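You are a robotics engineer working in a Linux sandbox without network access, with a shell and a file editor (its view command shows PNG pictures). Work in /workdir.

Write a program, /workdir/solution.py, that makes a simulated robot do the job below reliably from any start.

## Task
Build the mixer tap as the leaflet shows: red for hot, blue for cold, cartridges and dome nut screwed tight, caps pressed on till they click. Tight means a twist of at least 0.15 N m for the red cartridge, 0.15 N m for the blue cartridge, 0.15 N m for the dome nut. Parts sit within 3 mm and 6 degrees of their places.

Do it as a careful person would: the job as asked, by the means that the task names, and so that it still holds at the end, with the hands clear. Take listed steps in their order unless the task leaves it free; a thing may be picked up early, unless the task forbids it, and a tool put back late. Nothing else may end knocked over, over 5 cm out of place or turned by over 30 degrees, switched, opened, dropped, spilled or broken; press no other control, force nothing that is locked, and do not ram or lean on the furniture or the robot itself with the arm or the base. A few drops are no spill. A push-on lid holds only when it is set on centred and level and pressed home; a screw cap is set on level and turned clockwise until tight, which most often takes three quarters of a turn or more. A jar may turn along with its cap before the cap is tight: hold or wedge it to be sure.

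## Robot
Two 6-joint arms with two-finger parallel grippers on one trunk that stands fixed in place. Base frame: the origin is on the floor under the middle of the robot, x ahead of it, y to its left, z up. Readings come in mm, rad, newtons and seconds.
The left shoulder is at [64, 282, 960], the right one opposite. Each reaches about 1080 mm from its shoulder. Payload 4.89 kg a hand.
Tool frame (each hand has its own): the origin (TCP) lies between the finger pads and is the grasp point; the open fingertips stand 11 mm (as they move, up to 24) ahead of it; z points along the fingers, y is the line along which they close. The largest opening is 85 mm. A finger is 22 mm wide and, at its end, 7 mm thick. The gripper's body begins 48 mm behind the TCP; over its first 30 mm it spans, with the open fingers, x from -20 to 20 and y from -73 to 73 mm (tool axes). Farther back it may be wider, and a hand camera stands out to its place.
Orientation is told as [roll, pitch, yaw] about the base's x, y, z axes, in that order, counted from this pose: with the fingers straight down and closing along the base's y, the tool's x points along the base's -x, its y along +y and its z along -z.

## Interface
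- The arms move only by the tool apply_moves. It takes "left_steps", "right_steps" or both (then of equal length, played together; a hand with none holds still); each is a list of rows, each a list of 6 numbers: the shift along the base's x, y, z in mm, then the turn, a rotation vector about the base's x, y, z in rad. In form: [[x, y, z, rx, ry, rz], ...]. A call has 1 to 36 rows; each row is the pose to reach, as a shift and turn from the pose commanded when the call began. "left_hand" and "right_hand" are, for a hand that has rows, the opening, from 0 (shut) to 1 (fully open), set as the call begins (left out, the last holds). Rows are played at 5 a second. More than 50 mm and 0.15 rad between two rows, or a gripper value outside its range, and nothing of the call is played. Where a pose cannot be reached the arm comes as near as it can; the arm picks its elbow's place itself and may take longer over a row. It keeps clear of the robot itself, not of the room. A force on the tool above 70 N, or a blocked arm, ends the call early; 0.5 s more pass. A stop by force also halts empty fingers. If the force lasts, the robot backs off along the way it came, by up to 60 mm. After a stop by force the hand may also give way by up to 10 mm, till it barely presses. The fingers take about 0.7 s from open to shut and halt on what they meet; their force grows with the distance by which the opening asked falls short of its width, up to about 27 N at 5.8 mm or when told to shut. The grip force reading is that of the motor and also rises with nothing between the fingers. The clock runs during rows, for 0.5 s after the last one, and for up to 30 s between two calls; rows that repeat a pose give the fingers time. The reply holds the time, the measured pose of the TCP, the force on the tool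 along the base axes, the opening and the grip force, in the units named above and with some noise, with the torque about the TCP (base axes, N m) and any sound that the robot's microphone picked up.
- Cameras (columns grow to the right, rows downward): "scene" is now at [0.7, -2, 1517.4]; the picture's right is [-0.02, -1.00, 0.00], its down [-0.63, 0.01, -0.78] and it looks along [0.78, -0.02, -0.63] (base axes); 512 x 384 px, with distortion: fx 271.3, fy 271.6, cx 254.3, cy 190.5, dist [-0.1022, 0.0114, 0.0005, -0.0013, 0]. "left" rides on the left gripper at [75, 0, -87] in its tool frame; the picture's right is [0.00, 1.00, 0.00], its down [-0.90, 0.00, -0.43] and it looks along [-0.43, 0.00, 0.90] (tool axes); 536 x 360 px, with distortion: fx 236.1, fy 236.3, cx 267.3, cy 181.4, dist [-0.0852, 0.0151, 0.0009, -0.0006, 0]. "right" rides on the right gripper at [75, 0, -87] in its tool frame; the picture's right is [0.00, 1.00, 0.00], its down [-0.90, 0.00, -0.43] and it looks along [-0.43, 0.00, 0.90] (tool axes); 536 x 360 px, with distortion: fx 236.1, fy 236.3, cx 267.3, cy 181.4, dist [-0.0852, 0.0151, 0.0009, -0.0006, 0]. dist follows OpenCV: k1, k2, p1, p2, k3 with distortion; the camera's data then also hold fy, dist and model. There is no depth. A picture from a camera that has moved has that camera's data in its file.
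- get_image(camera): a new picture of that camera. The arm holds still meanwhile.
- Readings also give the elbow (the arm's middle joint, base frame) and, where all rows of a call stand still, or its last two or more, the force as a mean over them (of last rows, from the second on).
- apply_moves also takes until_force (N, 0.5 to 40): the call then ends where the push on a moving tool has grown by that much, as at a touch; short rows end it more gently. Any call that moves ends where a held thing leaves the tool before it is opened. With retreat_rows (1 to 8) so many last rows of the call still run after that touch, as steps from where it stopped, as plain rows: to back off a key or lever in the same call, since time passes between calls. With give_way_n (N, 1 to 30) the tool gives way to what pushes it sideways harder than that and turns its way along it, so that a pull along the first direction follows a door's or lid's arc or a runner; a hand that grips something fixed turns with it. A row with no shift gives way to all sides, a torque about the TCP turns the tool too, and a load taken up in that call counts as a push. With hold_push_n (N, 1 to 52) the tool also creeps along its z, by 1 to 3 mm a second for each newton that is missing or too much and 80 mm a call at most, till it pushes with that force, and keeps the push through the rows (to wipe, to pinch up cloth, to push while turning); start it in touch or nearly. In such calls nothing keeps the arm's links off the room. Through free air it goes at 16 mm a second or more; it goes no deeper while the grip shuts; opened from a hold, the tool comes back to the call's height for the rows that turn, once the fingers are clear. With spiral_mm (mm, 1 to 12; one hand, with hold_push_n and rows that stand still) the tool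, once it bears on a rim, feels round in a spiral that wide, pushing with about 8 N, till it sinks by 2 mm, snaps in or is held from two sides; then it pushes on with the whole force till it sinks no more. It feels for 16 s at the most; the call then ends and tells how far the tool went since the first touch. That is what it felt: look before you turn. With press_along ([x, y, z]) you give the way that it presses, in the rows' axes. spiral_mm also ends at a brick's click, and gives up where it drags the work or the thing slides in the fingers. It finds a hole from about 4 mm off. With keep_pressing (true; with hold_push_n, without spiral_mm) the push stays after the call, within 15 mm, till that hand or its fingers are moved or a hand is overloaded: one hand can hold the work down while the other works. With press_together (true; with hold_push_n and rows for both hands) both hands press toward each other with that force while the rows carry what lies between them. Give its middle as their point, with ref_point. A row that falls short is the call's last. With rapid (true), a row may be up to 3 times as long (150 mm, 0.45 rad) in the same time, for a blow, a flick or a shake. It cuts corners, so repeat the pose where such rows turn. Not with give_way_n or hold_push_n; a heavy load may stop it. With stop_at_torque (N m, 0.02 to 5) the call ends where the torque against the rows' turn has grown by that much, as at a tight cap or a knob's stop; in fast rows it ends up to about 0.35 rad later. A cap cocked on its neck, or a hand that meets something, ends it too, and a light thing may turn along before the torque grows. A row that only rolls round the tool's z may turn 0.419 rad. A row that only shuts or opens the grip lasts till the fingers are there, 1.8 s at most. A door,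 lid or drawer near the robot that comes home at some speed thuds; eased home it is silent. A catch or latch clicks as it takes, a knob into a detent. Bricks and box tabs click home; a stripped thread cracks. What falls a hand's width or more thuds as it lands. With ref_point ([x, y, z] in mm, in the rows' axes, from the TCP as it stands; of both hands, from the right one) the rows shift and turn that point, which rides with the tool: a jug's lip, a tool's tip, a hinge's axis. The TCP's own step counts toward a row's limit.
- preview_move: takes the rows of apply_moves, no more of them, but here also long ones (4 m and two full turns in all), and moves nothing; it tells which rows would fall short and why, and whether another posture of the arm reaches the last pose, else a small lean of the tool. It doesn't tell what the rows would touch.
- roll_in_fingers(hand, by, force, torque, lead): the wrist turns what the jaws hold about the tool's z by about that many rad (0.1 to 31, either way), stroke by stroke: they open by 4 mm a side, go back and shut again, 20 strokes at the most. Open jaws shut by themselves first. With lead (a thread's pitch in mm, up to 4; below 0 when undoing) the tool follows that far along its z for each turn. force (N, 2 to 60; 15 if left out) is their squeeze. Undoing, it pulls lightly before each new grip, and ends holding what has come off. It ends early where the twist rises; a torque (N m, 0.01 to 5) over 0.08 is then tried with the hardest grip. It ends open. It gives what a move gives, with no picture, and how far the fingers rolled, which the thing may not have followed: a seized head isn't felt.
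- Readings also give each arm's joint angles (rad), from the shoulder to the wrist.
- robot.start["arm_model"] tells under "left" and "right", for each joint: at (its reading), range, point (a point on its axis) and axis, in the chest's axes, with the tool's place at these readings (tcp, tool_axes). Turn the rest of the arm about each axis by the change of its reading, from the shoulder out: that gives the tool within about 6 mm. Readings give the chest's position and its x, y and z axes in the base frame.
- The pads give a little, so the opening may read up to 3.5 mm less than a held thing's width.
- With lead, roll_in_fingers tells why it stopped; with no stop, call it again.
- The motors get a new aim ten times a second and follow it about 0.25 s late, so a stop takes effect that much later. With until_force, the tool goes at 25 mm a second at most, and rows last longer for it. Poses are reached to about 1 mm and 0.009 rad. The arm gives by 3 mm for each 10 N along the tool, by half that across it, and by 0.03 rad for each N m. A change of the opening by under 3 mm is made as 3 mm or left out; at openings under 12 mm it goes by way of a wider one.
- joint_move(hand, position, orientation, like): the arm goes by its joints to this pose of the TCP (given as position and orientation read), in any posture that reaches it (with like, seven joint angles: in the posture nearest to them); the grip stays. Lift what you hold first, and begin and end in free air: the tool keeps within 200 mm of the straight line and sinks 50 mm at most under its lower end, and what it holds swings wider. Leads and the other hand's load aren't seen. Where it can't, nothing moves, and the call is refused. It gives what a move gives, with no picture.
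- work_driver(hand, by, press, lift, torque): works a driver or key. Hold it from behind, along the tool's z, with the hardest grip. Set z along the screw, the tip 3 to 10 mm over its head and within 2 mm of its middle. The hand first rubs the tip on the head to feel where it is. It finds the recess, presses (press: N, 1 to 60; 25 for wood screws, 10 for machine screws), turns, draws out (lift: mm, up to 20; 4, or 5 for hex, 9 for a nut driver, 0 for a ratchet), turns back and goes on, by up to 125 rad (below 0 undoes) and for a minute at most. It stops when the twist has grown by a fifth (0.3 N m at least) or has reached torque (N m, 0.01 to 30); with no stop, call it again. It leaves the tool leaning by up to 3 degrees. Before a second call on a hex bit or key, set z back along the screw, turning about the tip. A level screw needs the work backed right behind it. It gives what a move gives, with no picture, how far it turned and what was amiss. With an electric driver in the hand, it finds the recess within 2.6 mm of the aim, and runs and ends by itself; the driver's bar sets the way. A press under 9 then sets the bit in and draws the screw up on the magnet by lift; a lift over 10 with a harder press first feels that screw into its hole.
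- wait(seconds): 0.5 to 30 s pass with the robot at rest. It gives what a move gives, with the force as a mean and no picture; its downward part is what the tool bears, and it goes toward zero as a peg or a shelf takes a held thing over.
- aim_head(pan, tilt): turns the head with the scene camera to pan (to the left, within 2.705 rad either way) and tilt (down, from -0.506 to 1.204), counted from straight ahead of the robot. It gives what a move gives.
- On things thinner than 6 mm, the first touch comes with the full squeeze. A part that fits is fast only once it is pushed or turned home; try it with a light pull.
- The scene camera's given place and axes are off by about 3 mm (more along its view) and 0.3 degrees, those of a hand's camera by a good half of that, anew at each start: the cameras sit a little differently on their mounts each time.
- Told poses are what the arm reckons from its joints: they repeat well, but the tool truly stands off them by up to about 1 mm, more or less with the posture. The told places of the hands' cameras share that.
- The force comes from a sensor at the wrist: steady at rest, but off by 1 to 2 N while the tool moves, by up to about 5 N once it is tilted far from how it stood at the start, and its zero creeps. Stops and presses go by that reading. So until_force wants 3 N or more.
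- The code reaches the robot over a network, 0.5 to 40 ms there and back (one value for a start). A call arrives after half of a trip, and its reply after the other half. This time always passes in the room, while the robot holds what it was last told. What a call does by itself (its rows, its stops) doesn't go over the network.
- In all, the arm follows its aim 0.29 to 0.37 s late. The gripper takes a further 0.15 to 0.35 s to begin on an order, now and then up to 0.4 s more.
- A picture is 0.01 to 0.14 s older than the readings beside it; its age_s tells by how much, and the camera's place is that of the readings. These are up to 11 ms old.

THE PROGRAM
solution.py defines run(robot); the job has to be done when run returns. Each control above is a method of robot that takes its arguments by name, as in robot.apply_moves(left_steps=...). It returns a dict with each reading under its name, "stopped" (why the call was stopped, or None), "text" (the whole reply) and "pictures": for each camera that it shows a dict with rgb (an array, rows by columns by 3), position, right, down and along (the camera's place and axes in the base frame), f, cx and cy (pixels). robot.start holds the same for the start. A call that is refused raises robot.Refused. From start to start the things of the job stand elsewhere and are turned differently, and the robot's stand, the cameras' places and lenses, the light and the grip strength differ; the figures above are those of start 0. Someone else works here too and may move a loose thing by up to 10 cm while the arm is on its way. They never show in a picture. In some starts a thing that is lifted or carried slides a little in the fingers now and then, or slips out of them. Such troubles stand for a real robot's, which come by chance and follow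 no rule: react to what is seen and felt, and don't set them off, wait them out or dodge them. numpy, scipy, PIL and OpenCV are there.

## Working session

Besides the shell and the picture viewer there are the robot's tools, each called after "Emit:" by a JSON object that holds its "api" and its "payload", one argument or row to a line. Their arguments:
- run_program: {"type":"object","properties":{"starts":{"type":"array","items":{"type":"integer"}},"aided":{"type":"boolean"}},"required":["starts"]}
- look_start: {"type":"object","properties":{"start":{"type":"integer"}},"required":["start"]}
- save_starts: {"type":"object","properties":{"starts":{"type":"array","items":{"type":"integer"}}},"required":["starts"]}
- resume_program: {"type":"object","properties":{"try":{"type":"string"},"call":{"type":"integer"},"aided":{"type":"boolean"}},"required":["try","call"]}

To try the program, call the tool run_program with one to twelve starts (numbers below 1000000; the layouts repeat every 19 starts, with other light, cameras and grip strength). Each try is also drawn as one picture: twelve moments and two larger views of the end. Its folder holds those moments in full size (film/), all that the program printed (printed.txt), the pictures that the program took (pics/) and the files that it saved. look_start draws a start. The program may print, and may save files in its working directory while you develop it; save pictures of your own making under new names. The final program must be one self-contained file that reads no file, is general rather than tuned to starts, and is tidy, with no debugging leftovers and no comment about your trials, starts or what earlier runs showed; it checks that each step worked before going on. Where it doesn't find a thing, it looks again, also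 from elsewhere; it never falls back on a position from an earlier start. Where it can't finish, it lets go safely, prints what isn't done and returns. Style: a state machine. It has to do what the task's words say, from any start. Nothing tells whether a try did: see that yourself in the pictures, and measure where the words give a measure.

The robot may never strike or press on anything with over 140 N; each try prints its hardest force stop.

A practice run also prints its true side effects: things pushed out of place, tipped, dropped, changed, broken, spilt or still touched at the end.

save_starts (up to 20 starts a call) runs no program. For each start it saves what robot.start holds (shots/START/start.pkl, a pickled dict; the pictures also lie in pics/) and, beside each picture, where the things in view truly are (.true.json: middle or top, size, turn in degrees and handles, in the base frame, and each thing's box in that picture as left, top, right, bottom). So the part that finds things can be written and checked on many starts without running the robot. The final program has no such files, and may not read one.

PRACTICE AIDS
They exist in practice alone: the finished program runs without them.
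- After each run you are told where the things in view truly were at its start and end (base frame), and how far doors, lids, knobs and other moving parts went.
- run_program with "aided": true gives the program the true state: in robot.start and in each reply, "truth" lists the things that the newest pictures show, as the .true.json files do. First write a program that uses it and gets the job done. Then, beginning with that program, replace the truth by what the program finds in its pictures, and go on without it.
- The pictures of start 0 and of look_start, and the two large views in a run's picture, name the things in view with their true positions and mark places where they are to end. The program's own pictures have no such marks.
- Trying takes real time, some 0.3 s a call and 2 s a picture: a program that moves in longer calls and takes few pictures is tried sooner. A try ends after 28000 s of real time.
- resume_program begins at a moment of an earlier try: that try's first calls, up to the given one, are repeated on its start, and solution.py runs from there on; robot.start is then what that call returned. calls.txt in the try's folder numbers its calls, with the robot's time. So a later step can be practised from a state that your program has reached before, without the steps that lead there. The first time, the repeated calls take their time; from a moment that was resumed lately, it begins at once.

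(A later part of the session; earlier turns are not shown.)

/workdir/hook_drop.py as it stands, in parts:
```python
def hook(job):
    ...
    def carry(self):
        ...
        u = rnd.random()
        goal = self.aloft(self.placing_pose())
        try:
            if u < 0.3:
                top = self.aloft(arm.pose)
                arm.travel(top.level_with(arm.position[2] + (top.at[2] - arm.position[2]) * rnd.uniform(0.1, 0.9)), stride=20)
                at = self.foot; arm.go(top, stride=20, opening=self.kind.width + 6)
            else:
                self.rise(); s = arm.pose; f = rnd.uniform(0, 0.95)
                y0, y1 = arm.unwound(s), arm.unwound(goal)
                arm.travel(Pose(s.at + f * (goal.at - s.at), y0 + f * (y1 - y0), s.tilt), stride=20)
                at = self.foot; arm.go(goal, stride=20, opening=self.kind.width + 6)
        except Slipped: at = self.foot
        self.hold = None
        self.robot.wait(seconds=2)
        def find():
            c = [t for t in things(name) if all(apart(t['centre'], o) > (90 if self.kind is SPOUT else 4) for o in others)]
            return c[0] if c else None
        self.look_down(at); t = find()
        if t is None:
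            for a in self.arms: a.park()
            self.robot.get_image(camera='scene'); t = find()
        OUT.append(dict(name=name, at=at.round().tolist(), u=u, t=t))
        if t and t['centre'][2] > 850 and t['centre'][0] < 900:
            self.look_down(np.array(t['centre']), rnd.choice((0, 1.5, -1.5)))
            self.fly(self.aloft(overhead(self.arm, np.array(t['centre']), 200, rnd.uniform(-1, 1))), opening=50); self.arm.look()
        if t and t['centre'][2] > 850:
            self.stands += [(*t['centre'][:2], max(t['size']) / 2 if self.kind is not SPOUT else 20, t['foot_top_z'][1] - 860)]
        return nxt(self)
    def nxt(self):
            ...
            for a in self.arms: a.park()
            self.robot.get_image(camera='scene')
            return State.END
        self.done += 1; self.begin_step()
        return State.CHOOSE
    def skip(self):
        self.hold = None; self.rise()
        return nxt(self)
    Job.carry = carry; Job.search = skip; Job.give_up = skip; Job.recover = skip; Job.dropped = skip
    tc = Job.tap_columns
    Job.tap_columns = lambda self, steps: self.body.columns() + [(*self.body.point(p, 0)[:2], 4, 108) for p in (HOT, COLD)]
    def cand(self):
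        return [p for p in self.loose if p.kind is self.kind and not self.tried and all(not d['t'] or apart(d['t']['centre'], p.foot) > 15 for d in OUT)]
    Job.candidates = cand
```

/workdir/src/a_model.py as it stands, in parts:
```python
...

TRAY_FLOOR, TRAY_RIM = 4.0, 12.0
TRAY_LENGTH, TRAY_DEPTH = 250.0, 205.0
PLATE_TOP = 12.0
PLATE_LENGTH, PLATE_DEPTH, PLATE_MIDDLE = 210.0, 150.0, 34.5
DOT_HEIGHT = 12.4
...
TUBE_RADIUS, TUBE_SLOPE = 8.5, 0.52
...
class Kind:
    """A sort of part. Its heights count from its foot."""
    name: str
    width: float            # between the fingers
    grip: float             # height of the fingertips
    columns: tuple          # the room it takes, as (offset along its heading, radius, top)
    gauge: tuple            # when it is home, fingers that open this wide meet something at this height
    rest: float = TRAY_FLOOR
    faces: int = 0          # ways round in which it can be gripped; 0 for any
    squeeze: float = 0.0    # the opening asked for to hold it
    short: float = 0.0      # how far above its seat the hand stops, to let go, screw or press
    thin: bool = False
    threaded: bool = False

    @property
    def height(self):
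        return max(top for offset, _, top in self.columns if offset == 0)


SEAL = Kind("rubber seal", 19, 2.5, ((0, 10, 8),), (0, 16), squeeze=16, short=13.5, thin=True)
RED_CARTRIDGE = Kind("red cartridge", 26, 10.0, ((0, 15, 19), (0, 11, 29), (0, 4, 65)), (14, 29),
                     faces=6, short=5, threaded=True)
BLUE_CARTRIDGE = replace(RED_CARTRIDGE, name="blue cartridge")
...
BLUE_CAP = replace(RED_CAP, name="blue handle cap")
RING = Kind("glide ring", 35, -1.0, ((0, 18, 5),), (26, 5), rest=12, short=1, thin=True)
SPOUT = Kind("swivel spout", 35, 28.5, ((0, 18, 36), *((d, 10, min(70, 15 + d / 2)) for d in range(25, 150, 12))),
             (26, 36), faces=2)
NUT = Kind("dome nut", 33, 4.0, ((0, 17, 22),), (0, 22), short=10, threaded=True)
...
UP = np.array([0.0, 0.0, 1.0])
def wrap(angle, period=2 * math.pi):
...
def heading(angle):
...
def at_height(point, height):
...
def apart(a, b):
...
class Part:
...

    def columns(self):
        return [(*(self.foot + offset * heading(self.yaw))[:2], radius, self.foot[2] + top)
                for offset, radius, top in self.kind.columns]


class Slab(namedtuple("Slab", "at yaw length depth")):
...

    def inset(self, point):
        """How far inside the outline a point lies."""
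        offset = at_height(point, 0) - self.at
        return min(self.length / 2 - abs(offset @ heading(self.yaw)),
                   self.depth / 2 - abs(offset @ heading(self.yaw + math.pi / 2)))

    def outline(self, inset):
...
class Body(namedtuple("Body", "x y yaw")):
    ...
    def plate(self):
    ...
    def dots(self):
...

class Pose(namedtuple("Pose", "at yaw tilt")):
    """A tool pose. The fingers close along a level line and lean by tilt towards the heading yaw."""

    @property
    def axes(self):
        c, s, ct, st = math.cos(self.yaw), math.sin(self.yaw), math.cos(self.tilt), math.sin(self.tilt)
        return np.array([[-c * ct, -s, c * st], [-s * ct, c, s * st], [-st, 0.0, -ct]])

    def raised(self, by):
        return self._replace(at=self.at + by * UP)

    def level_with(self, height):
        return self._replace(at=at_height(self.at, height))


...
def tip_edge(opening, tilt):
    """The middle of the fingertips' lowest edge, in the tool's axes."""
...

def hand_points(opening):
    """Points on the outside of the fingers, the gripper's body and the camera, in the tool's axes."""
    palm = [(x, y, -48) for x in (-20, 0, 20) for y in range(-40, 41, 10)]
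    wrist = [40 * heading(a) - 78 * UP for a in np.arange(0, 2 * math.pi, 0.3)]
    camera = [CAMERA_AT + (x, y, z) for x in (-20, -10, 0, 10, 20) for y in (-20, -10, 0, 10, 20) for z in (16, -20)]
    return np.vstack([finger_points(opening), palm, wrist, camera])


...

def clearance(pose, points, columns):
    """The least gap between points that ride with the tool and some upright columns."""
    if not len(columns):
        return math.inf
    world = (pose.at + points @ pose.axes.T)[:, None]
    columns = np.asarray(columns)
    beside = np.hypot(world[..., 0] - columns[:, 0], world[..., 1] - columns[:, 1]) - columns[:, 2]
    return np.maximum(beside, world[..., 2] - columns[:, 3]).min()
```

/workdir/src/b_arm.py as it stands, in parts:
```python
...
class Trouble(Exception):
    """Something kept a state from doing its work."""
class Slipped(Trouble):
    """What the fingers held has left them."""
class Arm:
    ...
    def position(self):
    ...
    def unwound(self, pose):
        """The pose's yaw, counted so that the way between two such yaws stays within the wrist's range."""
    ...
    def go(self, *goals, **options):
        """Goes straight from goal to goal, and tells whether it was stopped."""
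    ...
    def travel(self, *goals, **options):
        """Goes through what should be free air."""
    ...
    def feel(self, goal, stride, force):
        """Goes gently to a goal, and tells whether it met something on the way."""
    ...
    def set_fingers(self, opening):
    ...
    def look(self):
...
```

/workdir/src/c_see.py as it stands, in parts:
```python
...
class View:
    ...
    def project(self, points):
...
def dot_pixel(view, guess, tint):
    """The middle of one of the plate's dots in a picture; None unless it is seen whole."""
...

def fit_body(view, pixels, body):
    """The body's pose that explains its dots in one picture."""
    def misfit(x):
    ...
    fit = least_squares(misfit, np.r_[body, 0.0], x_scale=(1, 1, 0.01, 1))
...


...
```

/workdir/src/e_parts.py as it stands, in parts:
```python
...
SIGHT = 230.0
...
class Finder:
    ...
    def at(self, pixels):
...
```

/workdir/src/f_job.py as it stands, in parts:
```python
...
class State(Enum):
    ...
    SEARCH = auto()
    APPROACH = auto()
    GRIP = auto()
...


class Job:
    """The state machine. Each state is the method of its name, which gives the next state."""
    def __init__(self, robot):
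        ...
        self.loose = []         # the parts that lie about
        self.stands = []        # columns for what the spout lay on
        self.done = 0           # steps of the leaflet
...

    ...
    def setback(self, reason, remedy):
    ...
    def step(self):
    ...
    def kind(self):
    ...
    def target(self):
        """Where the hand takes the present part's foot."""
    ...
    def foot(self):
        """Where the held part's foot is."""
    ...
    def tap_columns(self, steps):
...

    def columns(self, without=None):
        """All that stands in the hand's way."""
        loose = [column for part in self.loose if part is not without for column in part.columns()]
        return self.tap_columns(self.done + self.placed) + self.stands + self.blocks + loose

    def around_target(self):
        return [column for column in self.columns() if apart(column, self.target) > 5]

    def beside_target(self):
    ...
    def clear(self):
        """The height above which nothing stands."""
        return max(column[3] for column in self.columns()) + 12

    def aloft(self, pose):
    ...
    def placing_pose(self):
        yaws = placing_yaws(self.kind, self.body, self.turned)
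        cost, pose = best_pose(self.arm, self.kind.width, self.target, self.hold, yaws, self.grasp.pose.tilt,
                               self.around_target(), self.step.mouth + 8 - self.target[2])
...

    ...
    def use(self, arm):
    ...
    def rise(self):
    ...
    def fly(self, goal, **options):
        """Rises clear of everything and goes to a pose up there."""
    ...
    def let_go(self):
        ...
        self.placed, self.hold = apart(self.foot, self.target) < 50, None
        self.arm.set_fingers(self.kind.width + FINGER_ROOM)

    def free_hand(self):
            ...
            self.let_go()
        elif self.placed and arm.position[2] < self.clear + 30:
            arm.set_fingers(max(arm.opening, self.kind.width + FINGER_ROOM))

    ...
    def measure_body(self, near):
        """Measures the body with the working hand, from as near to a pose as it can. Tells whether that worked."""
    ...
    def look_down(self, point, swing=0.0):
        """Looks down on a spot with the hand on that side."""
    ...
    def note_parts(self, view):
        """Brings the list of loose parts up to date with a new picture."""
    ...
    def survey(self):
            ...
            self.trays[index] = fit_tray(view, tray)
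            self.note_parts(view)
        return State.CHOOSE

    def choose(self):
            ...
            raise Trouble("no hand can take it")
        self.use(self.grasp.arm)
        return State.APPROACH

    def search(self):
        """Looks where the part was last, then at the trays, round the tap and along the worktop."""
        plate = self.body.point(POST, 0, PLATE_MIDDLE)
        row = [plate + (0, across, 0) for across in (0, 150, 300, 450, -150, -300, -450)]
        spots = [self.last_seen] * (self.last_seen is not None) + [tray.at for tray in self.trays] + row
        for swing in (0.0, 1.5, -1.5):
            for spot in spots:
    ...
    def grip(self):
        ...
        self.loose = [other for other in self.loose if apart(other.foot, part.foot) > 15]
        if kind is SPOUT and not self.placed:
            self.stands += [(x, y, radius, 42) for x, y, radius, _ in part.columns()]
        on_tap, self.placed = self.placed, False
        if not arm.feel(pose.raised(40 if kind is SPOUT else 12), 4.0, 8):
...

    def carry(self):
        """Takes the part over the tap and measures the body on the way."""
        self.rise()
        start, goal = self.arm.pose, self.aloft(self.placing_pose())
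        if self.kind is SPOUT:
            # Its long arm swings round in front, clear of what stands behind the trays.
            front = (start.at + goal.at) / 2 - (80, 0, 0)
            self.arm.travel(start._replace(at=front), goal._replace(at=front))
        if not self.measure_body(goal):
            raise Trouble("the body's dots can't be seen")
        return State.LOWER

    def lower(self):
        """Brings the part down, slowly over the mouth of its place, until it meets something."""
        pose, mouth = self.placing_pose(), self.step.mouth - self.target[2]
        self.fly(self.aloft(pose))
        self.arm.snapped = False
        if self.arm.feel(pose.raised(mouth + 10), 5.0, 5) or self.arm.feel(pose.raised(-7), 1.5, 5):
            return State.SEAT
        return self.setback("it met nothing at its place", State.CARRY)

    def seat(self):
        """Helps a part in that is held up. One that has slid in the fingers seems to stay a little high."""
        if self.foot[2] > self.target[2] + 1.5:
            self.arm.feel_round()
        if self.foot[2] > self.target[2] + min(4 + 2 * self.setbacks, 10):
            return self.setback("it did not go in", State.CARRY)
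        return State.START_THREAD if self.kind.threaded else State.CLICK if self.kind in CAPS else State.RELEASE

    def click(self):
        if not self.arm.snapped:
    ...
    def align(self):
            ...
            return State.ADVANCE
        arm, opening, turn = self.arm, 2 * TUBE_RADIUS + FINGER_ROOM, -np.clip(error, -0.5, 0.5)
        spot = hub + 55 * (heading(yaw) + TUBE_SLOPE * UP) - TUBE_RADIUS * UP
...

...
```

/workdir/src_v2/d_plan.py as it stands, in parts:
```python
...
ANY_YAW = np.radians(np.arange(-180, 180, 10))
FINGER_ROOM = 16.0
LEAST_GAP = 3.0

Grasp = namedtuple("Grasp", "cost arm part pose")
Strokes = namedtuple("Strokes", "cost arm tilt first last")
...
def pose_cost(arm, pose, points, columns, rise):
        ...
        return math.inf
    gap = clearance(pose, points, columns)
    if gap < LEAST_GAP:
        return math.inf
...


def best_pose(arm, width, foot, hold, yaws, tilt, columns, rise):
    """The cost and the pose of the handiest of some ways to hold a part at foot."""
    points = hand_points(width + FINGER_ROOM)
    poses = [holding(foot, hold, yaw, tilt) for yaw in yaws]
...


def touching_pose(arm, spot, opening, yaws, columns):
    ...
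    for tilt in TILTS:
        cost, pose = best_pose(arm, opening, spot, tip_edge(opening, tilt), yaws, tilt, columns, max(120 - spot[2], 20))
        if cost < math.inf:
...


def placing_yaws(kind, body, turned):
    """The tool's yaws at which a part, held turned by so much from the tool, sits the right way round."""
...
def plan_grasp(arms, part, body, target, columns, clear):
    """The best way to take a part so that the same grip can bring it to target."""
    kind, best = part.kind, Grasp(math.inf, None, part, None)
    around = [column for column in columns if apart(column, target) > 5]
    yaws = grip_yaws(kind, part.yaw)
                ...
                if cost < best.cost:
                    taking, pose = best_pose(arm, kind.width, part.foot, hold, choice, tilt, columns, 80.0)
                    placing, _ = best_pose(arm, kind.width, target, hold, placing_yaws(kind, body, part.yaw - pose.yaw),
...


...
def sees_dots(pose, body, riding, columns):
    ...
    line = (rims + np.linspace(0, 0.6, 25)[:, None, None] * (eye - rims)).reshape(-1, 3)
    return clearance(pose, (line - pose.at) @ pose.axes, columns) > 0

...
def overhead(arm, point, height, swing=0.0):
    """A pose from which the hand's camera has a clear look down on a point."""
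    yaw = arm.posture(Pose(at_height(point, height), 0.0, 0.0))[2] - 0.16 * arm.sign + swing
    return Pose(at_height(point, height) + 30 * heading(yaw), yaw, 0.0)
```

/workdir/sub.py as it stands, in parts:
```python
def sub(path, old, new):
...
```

Emit:
{"api": "run_program", "payload": {
  "starts": [4,7,22,24],
  "aided": true
}}

```text
start 4: the program ran to its end; ended at 174 s after 87 calls; force stops 0; side effects: mixer spout is still touched; picture: runs/020_start4/film.png
truly, at the start (base frame, mm): mixer body middle [751.0, -113.0, 912.0], turned -92.0 degrees; rubber seal middle [670.0, -308.0, 868.0], turned 178.0 degrees; chrome cover middle [695.0, 220.0, 878.0], turned -180.0 degrees; tap handle middle [785.0, 220.0, 875.0], turned -180.0 degrees; glide ring middle [730.0, -315.0, 874.0], turned 178.0 degrees; rubber seal middle [669.0, -363.0, 868.0], turned 178.0 degrees; chrome cover middle [695.0, 60.0, 878.0], turned -180.0 degrees; tap handle middle [785.0, 60.0, 875.0], turned -180.0 degrees; glide ring middle [728.0, -385.0, 874.0], turned 178.0 degrees; swivel spout middle [787.0, -416.0, 899.0], turned 178.0 degrees; red cartridge middle [785.0, 140.0, 897.0], turned 180.0 degrees; red handle cap middle [665.0, -478.0, 870.0], turned 178.0 degrees; blue cartridge middle [695.0, 140.0, 897.0], turned 180.0 degrees; blue handle cap middle [667.0, -423.0, 870.0], turned 178.0 degrees; dome nut middle [726.0, -455.0, 875.0], turned 178.0 degrees; kitchen scale tare button middle [664.0, 325.0, 879.0], slid to -0.0 (shut 0.0, open 2.0)
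truly, at the end (base frame, mm): mixer body middle [751.0, -113.0, 912.0], turned -92.0 degrees; rubber seal middle [670.0, -309.0, 868.0], turned 178.0 degrees; chrome cover middle [695.0, 220.0, 878.0], turned -180.0 degrees; tap handle middle [785.0, 220.0, 875.0], turned -180.0 degrees; glide ring middle [730.0, -316.0, 874.0], turned 178.0 degrees; rubber seal middle [669.0, -363.0, 868.0], turned 178.0 degrees; chrome cover middle [695.0, 60.0, 878.0], turned -180.0 degrees; tap handle middle [785.0, 60.0, 875.0], turned -180.0 degrees; glide ring middle [728.0, -385.0, 874.0], turned 178.0 degrees; swivel spout middle [677.0, -337.0, 1012.0], turned -134.0 degrees; red cartridge middle [785.0, 140.0, 897.0], turned 180.0 degrees; red handle cap middle [665.0, -478.0, 870.0], turned 178.0 degrees; blue cartridge middle [695.0, 140.0, 897.0], turned 180.0 degrees; blue handle cap middle [667.0, -423.0, 870.0], turned 178.0 degrees; dome nut middle [726.0, -455.0, 875.0], turned 178.0 degrees; teal tray middle [733.0, -396.0, 881.0], turned -92.0 degrees
truly, parts that move: kitchen scale tare button slides from 0 (shut) to 2 (open) mm: -0 at the start, -0 to -0 on the way, -0 at the end
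False 1.8 [-0.2  3.1  5.4] 2.5
2 34.8 [(1, 66, 16, 0), (2, 66, 20, 2)] 12

start 7: the program ran to its end; ended at 186 s after 90 calls; force stops 0; side effects: mixer spout is still touched; picture: runs/020_start7/film.png
truly, at the start (base frame, mm): mixer body middle [656.0, -205.0, 912.0], turned 2.0 degrees; rubber seal middle [625.0, -345.0, 868.0], turned 180.0 degrees; chrome cover middle [645.0, 170.0, 878.0], turned 180.0 degrees; tap handle middle [735.0, 170.0, 875.0], turned 180.0 degrees; glide ring middle [685.0, -350.0, 874.0], turned 180.0 degrees; rubber seal middle [625.0, -400.0, 868.0], turned 180.0 degrees; chrome cover middle [645.0, 10.0, 878.0], turned 180.0 degrees; tap handle middle [735.0, 10.0, 875.0], turned 180.0 degrees; glide ring middle [685.0, -420.0, 874.0], turned 180.0 degrees; swivel spout middle [745.0, -449.0, 899.0], turned 180.0 degrees; red cartridge middle [735.0, 90.0, 897.0], turned 180.0 degrees; red handle cap middle [625.0, -515.0, 870.0], turned 180.0 degrees; blue cartridge middle [645.0, 90.0, 897.0], turned 180.0 degrees; blue handle cap middle [625.0, -460.0, 870.0], turned 180.0 degrees; dome nut middle [685.0, -490.0, 875.0], turned 180.0 degrees; green tray middle [690.0, 90.0, 866.0], turned -90.0 degrees
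truly, at the end (base frame, mm): mixer body middle [656.0, -205.0, 912.0], turned 2.0 degrees; rubber seal middle [625.0, -345.0, 868.0], turned 180.0 degrees; chrome cover middle [645.0, 170.0, 878.0], turned 180.0 degrees; tap handle middle [735.0, 170.0, 875.0], turned 180.0 degrees; glide ring middle [685.0, -350.0, 874.0], turned 180.0 degrees; rubber seal middle [625.0, -400.0, 868.0], turned 180.0 degrees; chrome cover middle [645.0, 10.0, 878.0], turned 180.0 degrees; tap handle middle [735.0, 10.0, 875.0], turned 180.0 degrees; glide ring middle [685.0, -420.0, 874.0], turned 180.0 degrees; swivel spout middle [633.0, -373.0, 1012.0], turned -128.0 degrees; red cartridge middle [735.0, 90.0, 897.0], turned 180.0 degrees; red handle cap middle [625.0, -515.0, 870.0], turned 180.0 degrees; blue cartridge middle [645.0, 90.0, 897.0], turned 180.0 degrees; blue handle cap middle [625.0, -460.0, 870.0], turned 180.0 degrees; dome nut middle [685.0, -490.0, 875.0], turned 180.0 degrees; teal tray middle [690.0, -430.0, 881.0], turned -90.0 degrees
truly, parts that move: kitchen scale tare button slides from 0 (shut) to 2 (open) mm: -0 at the start, -0 to -0 on the way, -0 at the end
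True 1.8 [ 0.8 -0.2  2.9] 2.6
2 34.8 [(0, 66, 16, 1), (1, 66, 18, 2), (6, 65, 20, 4)] 12

start 22: the program ran to its end; ended at 178 s after 87 calls; force stops 0; side effects: mixer spout is still touched; picture: runs/020_start22/film.png
truly, at the start (base frame, mm): mixer body middle [756.0, 78.0, 912.0], turned -88.0 degrees; rubber seal middle [673.0, -98.0, 868.0], turned 178.0 degrees; chrome cover middle [688.0, 411.0, 878.0], turned -179.0 degrees; tap handle middle [778.0, 414.0, 875.0], turned -179.0 degrees; glide ring middle [733.0, -105.0, 874.0], turned 178.0 degrees; rubber seal middle [671.0, -153.0, 868.0], turned 178.0 degrees; chrome cover middle [692.0, 252.0, 878.0], turned -179.0 degrees; tap handle middle [782.0, 254.0, 875.0], turned -179.0 degrees; glide ring middle [730.0, -175.0, 874.0], turned 178.0 degrees; swivel spout middle [789.0, -207.0, 899.0], turned 178.0 degrees; red cartridge middle [780.0, 334.0, 897.0], turned -179.0 degrees; blue cartridge middle [690.0, 332.0, 897.0], turned -179.0 degrees; blue handle cap middle [668.0, -213.0, 870.0], turned 178.0 degrees; dome nut middle [727.0, -245.0, 875.0], turned 178.0 degrees; kitchen scale tare button middle [664.0, 525.0, 879.0], slid to -0.0 (shut 0.0, open 2.0); green tray middle [735.0, 333.0, 866.0], turned -89.0 degrees
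truly, at the end (base frame, mm): mixer body middle [756.0, 78.0, 912.0], turned -88.0 degrees; rubber seal middle [673.0, -98.0, 868.0], turned 178.0 degrees; chrome cover middle [688.0, 411.0, 878.0], turned -179.0 degrees; tap handle middle [778.0, 414.0, 875.0], turned -179.0 degrees; glide ring middle [733.0, -105.0, 874.0], turned 178.0 degrees; rubber seal middle [671.0, -153.0, 868.0], turned 178.0 degrees; chrome cover middle [692.0, 252.0, 878.0], turned -179.0 degrees; tap handle middle [782.0, 254.0, 875.0], turned -179.0 degrees; glide ring middle [730.0, -175.0, 874.0], turned 178.0 degrees; swivel spout middle [682.0, -124.0, 1013.0], turned -139.0 degrees; red cartridge middle [780.0, 334.0, 897.0], turned -179.0 degrees; red handle cap middle [666.0, -268.0, 870.0], turned 178.0 degrees; blue cartridge middle [690.0, 332.0, 897.0], turned -179.0 degrees; blue handle cap middle [668.0, -213.0, 870.0], turned 178.0 degrees; dome nut middle [727.0, -245.0, 875.0], turned 178.0 degrees; teal tray middle [735.0, -186.0, 881.0], turned -92.0 degrees
truly, parts that move: kitchen scale tare button slides from 0 (shut) to 2 (open) mm: -0 at the start, -0 to -0 on the way, -0 at the end; top drawer slides from 0 (shut) to 515 (open) mm: -0 at the start, -0 to -0 on the way, -0 at the end
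False 1.4 [0.1 2.4 4.3] 2.3
2 34.7 [(-1, 66, 16, 1), (-3, 66, 19, 2)] 12

start 24: the program ran to its end; ended at 172 s after 89 calls; force stops 0; side effects: mixer spout is still touched; picture: runs/020_start24/film.png
truly, at the start (base frame, mm): mixer body middle [722.0, -67.0, 912.0], turned -88.0 degrees; rubber seal middle [666.0, -258.0, 868.0], turned -179.0 degrees; chrome cover middle [695.0, 270.0, 878.0], turned 180.0 degrees; tap handle middle [785.0, 270.0, 875.0], turned 180.0 degrees; glide ring middle [727.0, -262.0, 874.0], turned -179.0 degrees; rubber seal middle [667.0, -313.0, 868.0], turned -179.0 degrees; chrome cover middle [695.0, 110.0, 878.0], turned 180.0 degrees; tap handle middle [785.0, 110.0, 875.0], turned 180.0 degrees; glide ring middle [728.0, -332.0, 874.0], turned -179.0 degrees; swivel spout middle [788.0, -360.0, 899.0], turned -179.0 degrees; red cartridge middle [785.0, 190.0, 897.0], turned 180.0 degrees; red handle cap middle [669.0, -428.0, 870.0], turned -179.0 degrees; blue cartridge middle [695.0, 190.0, 897.0], turned 180.0 degrees; blue handle cap middle [668.0, -373.0, 870.0], turned -179.0 degrees; dome nut middle [729.0, -402.0, 875.0], turned -179.0 degrees; kitchen scale tare button middle [664.0, 375.0, 879.0], slid to -0.0 (shut 0.0, open 2.0)
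truly, at the end (base frame, mm): mixer body middle [722.0, -67.0, 912.0], turned -88.0 degrees; rubber seal middle [666.0, -258.0, 868.0], turned -179.0 degrees; chrome cover middle [695.0, 270.0, 878.0], turned 180.0 degrees; tap handle middle [785.0, 270.0, 875.0], turned 180.0 degrees; glide ring middle [727.0, -262.0, 874.0], turned -179.0 degrees; rubber seal middle [667.0, -313.0, 868.0], turned -179.0 degrees; chrome cover middle [695.0, 110.0, 878.0], turned 180.0 degrees; tap handle middle [785.0, 110.0, 875.0], turned 180.0 degrees; glide ring middle [728.0, -332.0, 874.0], turned -179.0 degrees; swivel spout middle [682.0, -281.0, 1006.0], turned -134.0 degrees; red cartridge middle [785.0, 190.0, 897.0], turned 180.0 degrees; red handle cap middle [669.0, -428.0, 870.0], turned -179.0 degrees; blue cartridge middle [695.0, 190.0, 897.0], turned 180.0 degrees; blue handle cap middle [668.0, -373.0, 870.0], turned -179.0 degrees; dome nut middle [729.0, -402.0, 875.0], turned -179.0 degrees; teal tray middle [733.0, -342.0, 881.0], turned -89.0 degrees
truly, parts that move: kitchen scale tare button slides from 0 (shut) to 2 (open) mm: -0 at the start, -0 to -0 on the way, -0 at the end
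False 2.0 [-1.7  0.4  6.1] 2.7
2 35.1 [(0, 66, 16, 0), (0, 65, 25, 4)] 12
```

```bash
cd /workdir; python - <<'E'
from sub import sub
sub('a_model.py','''    rest: float = TRAY_FLOOR
''','''    rest: float = TRAY_FLOOR
    stand: tuple = ()       # the columns of what it rests on in its tray
    room: float = 16.0      # by how much the fingers open wider to come round it
''')
sub('a_model.py','''                     faces=6, short=5''','''                     stand=((0, 15, 6),), faces=6, short=5''')
sub('a_model.py','(26, 5), rest=12, short=1','(26, 5), rest=12, stand=((0, 14, 3),), short=1')
sub('a_model.py','35, 28.5, ((0','35, 27.0, ((0')
sub('a_model.py','(26, 36), faces=2)','(26, 36), stand=((0, 10, 32), (85, 12, 38)), room=10, faces=2)')
sub('a_model.py','''        return max(top for offset, _, top in self.columns if offset == 0)
''','''        return max(top for offset, _, top in self.columns if offset == 0)

    @property
    def opening(self):
        return self.width + self.room
''')
sub('a_model.py','''    def columns(self):
        return [(*(self.foot + offset * heading(self.yaw))[:2], radius, self.foot[2] + top)
                for offset, radius, top in self.kind.columns]
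''','''    def columns(self, shape=None):
        return [(*(self.foot + offset * heading(self.yaw))[:2], radius, self.foot[2] + top)
                for offset, radius, top in (self.kind.columns if shape is None else shape)]
''')
sub('a_model.py','''    def inset(self, point):
        """How far inside the outline a point lies."""
        offset = at_height(point, 0) - self.at
        return min(self.length / 2 - abs(offset @ heading(self.yaw)),
                   self.depth / 2 - abs(offset @ heading(self.yaw + math.pi / 2)))
''','''    def inset(self, points):
        """How far inside the outline some points lie."""
        return np.minimum(self.length / 2 - abs((points - self.at) @ heading(self.yaw)),
                          self.depth / 2 - abs((points - self.at) @ heading(self.yaw + math.pi / 2)))
''')
s=open('src/a_model.py').read()
i=s.index('def clearance(')
s=s[:i].rstrip('\n')+'\n'
s=s.replace('''class Pose(namedtuple(''','''class Room(namedtuple("Room", "columns plate trays")):
    """What is in the hand's way: upright columns (x, y, radius, top), the plate, the trays and all behind them."""

    def only(self, keep):
        return self._replace(columns=[column for column in self.columns if keep(column)])

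    def gap(self, points):
        """The least gap between some points and the columns."""
        x, y, radius, top = np.reshape(self.columns, (-1, 4)).T
        beside = np.hypot(points[:, :1] - x, points[:, 1:2] - y) - radius
        return np.maximum(beside, points[:, 2:] - top).min(initial=math.inf)

    def ground(self, points, margin=0.0):
        """The height of the ground under some points, with its raised edges widened by a margin."""
        heights = np.where(self.plate.inset(points) > -margin, PLATE_TOP, 0.0)
        for tray in self.trays:
            inset = tray.inset(points)
            heights = np.maximum(heights, np.select([inset > RIM_WIDTH + margin, inset > -margin], [TRAY_FLOOR, TRAY_RIM]))
        return heights

    def admits(self, points):
        back = max(slab.at[0] for slab in (self.plate, *self.trays)) + LEAFLET_FOOT
        return (points[:, 2] > np.maximum(self.ground(points, 2.0), (points[:, 0] - back) / LEAFLET_LEAN)).all()


class Pose(namedtuple(''')
s=s.replace('''    def raised(self, by):''','''    def carries(self, points):
        """Where points, given in the tool's axes, are."""
        return self.at + points @ self.axes.T

    def raised(self, by):''')
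s=s.replace('TRAY_FLOOR, TRAY_RIM = 4.0, 12.0\n','TRAY_FLOOR, TRAY_RIM, RIM_WIDTH = 4.0, 12.0, 4.0\n')
s=s.replace('PLATE_TOP = 12.0\n','LEAFLET_FOOT, LEAFLET_LEAN = 130.0, 0.55     # the leaflet stands this far behind the trays\' middle and leans back\nPLATE_TOP = 12.0\n')
s=s.replace('''    wrist = [40 * heading(a) - 78 * UP for a in np.arange(0, 2 * math.pi, 0.3)]''','''    wrist = [radius * heading(a) - back * UP for a in np.arange(0, 2 * math.pi, 0.4)
             for radius, back in ((40, 78), (42, 110), (45, 150), (50, 190), (60, 240))]''')
s=s.replace("the gripper's body and the camera, in the tool's axes","the gripper's body, the wrist and the camera, in the tool's axes")
open('src/a_model.py','w').write(s)

s=open('src/d_plan.py').read()
s=s.replace('FINGER_ROOM = 16.0\n','')
s=s.replace('''    gap = clearance(pose, points, columns)
    if gap < LEAST_GAP:''','''    points = pose.carries(points)
    gap = room.gap(points)
    if gap < LEAST_GAP or not room.admits(points):''')
s=s.replace('''def best_pose(arm, width,''','def best_pose(arm, opening,').replace('hand_points(width + FINGER_ROOM)','hand_points(opening)')
s=s.replace('best_pose(arm, kind.width,','best_pose(arm, kind.opening,').replace('kind.width + FINGER_ROOM','kind.opening')
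s=s.replace('best_pose(arm, opening, spot, tip_edge','best_pose(arm, opening + 16, spot, tip_edge')
s=s.replace('around = [column for column in columns if apart(column, target) > 5]','around = room.only(lambda column: apart(column, target) > 5)')
s=s.replace('return clearance(pose, (line - pose.at) @ pose.axes, columns) > 0','return room.gap(line) > 0')
s=s.replace('columns','room')
s=s.replace('Grasp = namedtuple("Grasp", "cost arm part pose")','Grasp = namedtuple("Grasp", "cost arm part pose placing")')
s=s.replace('Grasp(math.inf, None, part, None)','Grasp(math.inf, None, part, None, None)')
s=s.replace('''placing, _ = best_pose(arm, kind.opening, target, hold, placing_yaws(kind, body, part.yaw - pose.yaw),
                                           tilt, around, clear - target[2])
                    if cost + taking + placing < best.cost:
                        best = Grasp(cost + taking + placing, arm, part, pose)''','''turned = part.yaw - pose.yaw
                    bringing, placing = best_pose(arm, kind.opening, target, hold, placing_yaws(kind, body, turned),
                                                  tilt, around, clear - target[2])
                    if cost + taking + bringing < best.cost:
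                        best = Grasp(cost + taking + bringing, arm, part, pose, placing)''')
open('src/d_plan.py','w').write(s)

s=open('src/f_job.py').read()
s=s.replace('kind.width + FINGER_ROOM','kind.opening').replace('2 * TUBE_RADIUS + FINGER_ROOM','2 * TUBE_RADIUS + 16')
s=s.replace('''    def columns(self, without=None):
        """All that stands in the hand's way."""
        loose = [column for part in self.loose if part is not without for column in part.columns()]
        return self.tap_columns(self.done + self.placed) + self.stands + self.blocks + loose

    def around_target(self):
        return [column for column in self.columns() if apart(column, self.target) > 5]
''','''    def room(self, without=None):
        loose = [column for part in self.loose if part is not without for column in part.columns()]
        columns = self.tap_columns(self.done + self.placed) + self.stands + self.blocks + loose
        return Room(columns, self.body.plate, self.trays)

    def around_target(self):
        return self.room().only(lambda column: apart(column, self.target) > 5)
''')
s=s.replace('''        return [column for column in self.columns()
                if abs((at_height(column, 0) - self.target) @ heading(self.body.yaw)) > 5]''','''        return self.room().only(lambda column: abs((at_height(column, 0) - self.target) @ heading(self.body.yaw)) > 5)''')
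s=s.replace('for column in self.columns()) + 12','for column in self.room().columns) + 12')
s=s.replace('self.columns(','self.room(').replace('best_pose(self.arm, self.kind.width,','best_pose(self.arm, self.kind.opening,')
s=s.replace('# columns for what the spout lay on','# columns for what the parts rested on at first')
s=s.replace('''        if kind is SPOUT and not self.placed:
            self.stands += [(x, y, radius, 42) for x, y, radius, _ in part.columns()]
''','')
s=s.replace('''            self.note_parts(view)
        return State.CHOOSE''','''            self.note_parts(view)
        self.stands = self.stands or [column for part in self.loose for column in part.columns(part.kind.stand)]
        return State.CHOOSE''')
s=s.replace('''        self.use(self.grasp.arm)
        return State.APPROACH
''','''        self.use(self.grasp.arm)
        return State.SIGHT

    def sight(self):
        """Measures the body with the arm that will bring the part, standing much as it will then."""
        if not self.measure_body(self.grasp.placing):
            raise Trouble("the body's dots can't be seen")
        return State.APPROACH
''')
s=s.replace('    APPROACH = auto()','    SIGHT = auto()\n    APPROACH = auto()')
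i=s.index('    def carry(self):'); j=s.index('    def seat(self):')
s=s[:i]+'''    def carry(self):
        """Takes the part over its place, and sees that the body has stayed where it was."""
        arm = self.arm
        self.rise()
        start, goal = arm.pose, self.aloft(self.placing_pose())
        sweep = np.linspace(arm.unwound(start), arm.unwound(goal)) + self.turned
        if self.kind is SPOUT and np.cos(sweep).max() > 0.5:
            # Its long arm swings round clear of what stands behind the trays.
            front = (start.at + goal.at) / 2 - (60, 0, 0)
            arm.travel(start._replace(at=front), goal._replace(at=front), goal)
        else:
            arm.travel(goal)
        if (self.setbacks or not body_in_place(arm.look(), self.body)) and not self.measure_body(goal):
            raise Trouble("the body's dots can't be seen")
        return State.LOWER

    def lower(self):
        """Brings the part down, slowly over the mouth of its place, until it meets something."""
        arm, pose = self.arm, self.placing_pose()
        near = pose.raised(self.step.mouth - self.target[2] + 10)
        if apart(arm.position, pose.at) > 1.5 or abs(wrap(arm.pose.yaw - pose.yaw)) > 0.02:
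            self.fly(self.aloft(pose))
        arm.snapped = False
        if not (arm.position[2] > near.at[2] + 12 and arm.feel(near, 5.0, 5)) and not arm.feel(pose.raised(-7), 1.5, 5):
            return self.setback("it met nothing at its place", State.CARRY)
        if arm.opening < self.kind.width - 6:
            raise Slipped("it slipped out of the fingers")
        return State.SEAT

'''+s[j:]
s=s.replace('''        elif self.placed and arm.position[2] < self.clear + 30:
            arm.set_fingers(max(arm.opening, self.kind.opening))''','''        elif self.body is not None and arm.position[2] < self.clear + 30:
            arm.set_fingers(max(arm.opening, self.kind.opening))''')
open('src/f_job.py','w').write(s)
sub('c_see.py','''def fit_body(view''','''def body_in_place(view, body):
    """Whether a dot is seen where it is believed to be, and none elsewhere."""
    pixels = [dot_pixel(view, dot, tint) for dot, tint in zip(body.dots(), (redness, blueness))]
    errors = [np.linalg.norm(pixel - view.project(dot)) for pixel, dot in zip(pixels, body.dots()) if pixel is not None]
    return max(errors, default=math.inf) < 1.2


def fit_body(view''')
E
grep -n 'clearance\|FINGER_ROOM' src/*.py; sed -n '/def plan_grasp/,/return best/p' src/d_plan.py
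```

```text
def plan_grasp(arms, part, body, target, room, clear):
    """The best way to take a part so that the same grip can bring it to target."""
    kind, best = part.kind, Grasp(math.inf, None, part, None, None)
    around = room.only(lambda column: apart(column, target) > 5)
    yaws = grip_yaws(kind, part.yaw)
    for tilt in TILTS:
        hold = nominal_hold(kind, tilt)
        for arm in arms:
            for choice in (yaws[:, None] if kind is SPOUT else [yaws]):
                cost = 30 * abs(tilt)
                if cost < best.cost:
                    taking, pose = best_pose(arm, kind.opening, part.foot, hold, choice, tilt, room, 80.0)
                    turned = part.yaw - pose.yaw
                    bringing, placing = best_pose(arm, kind.opening, target, hold, placing_yaws(kind, body, turned),
                                                  tilt, around, clear - target[2])
                    if cost + taking + bringing < best.cost:
                        best = Grasp(cost + taking + bringing, arm, part, pose, placing)
    return best
```

```bash
cd /workdir; python - <<'E'
from sub import sub
sub('a_model.py','    room: float = 16.0      #','    slack: float = 16.0     #')
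sub('a_model.py','self.width + self.room','self.width + self.slack')
sub('a_model.py','room=10,','slack=10,')
sub('f_job.py','apart(arm.position, pose.at) > 1.5 or','apart(arm.aim_at, pose.at) > 0.4 or')
sub('d_plan.py','''        cost, pose = best_pose(arm, opening + 16, spot, tip_edge(opening, tilt), yaws, tilt, room, max(120 - spot[2], 20))
        if cost < math.inf:
            return pose
''','''        cost, pose = best_pose(arm, opening + 16, spot + UP, tip_edge(opening, tilt), yaws, tilt, room, max(120 - spot[2], 20))
        if cost < math.inf:
            return pose.raised(-1)
''')
sub('d_plan.py','at_height(point, height) + 30 * heading(yaw), yaw','at_height(point, height) + (0 if swing else 30) * heading(yaw), yaw')
s=open('hook_drop.py').read()
s=s.replace('u < 0.3','u < 0.0').replace('f = rnd.uniform(0, 0.95)','f = rnd.uniform(0.1, 0.85)').replace("arm.go(goal, stride=20,","arm.go(goal, stride=rnd.choice((20, 45)),")
s=s.replace('''        self.look_down(at); t = find()
''','''        t = None
        for sw in (-2.0, 0.01, 2.0): self.look_down(at, sw); t = t or find()
''')
s=s.replace('''            self.look_down(np.array(t['centre']), rnd.choice((0, 1.5, -1.5)))
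            self.fly(self.aloft(overhead(self.arm, np.array(t['centre']), 200, rnd.uniform(-1, 1))), opening=50); self.arm.look()
''','''            if t['tilt'] > 5 or rnd.random() < 0.4:
                for sw in (2.0, 0.01, -2.0):
                    self.fly(self.aloft(overhead(self.arm, np.array(t['centre']) + [rnd.uniform(-4, 4), rnd.uniform(-4, 4), 0], 200, sw))); self.arm.look()
''')
s=s.replace("    Job.carry = carry;","    Job.sight = lambda self: nxt(self) if self.kind is SPOUT else State.APPROACH\n    Job.carry = carry;")
open('hook_drop.py','w').write(s)
E
./build.sh dev 0 hook_drop.py
```

```text
(no output)
```

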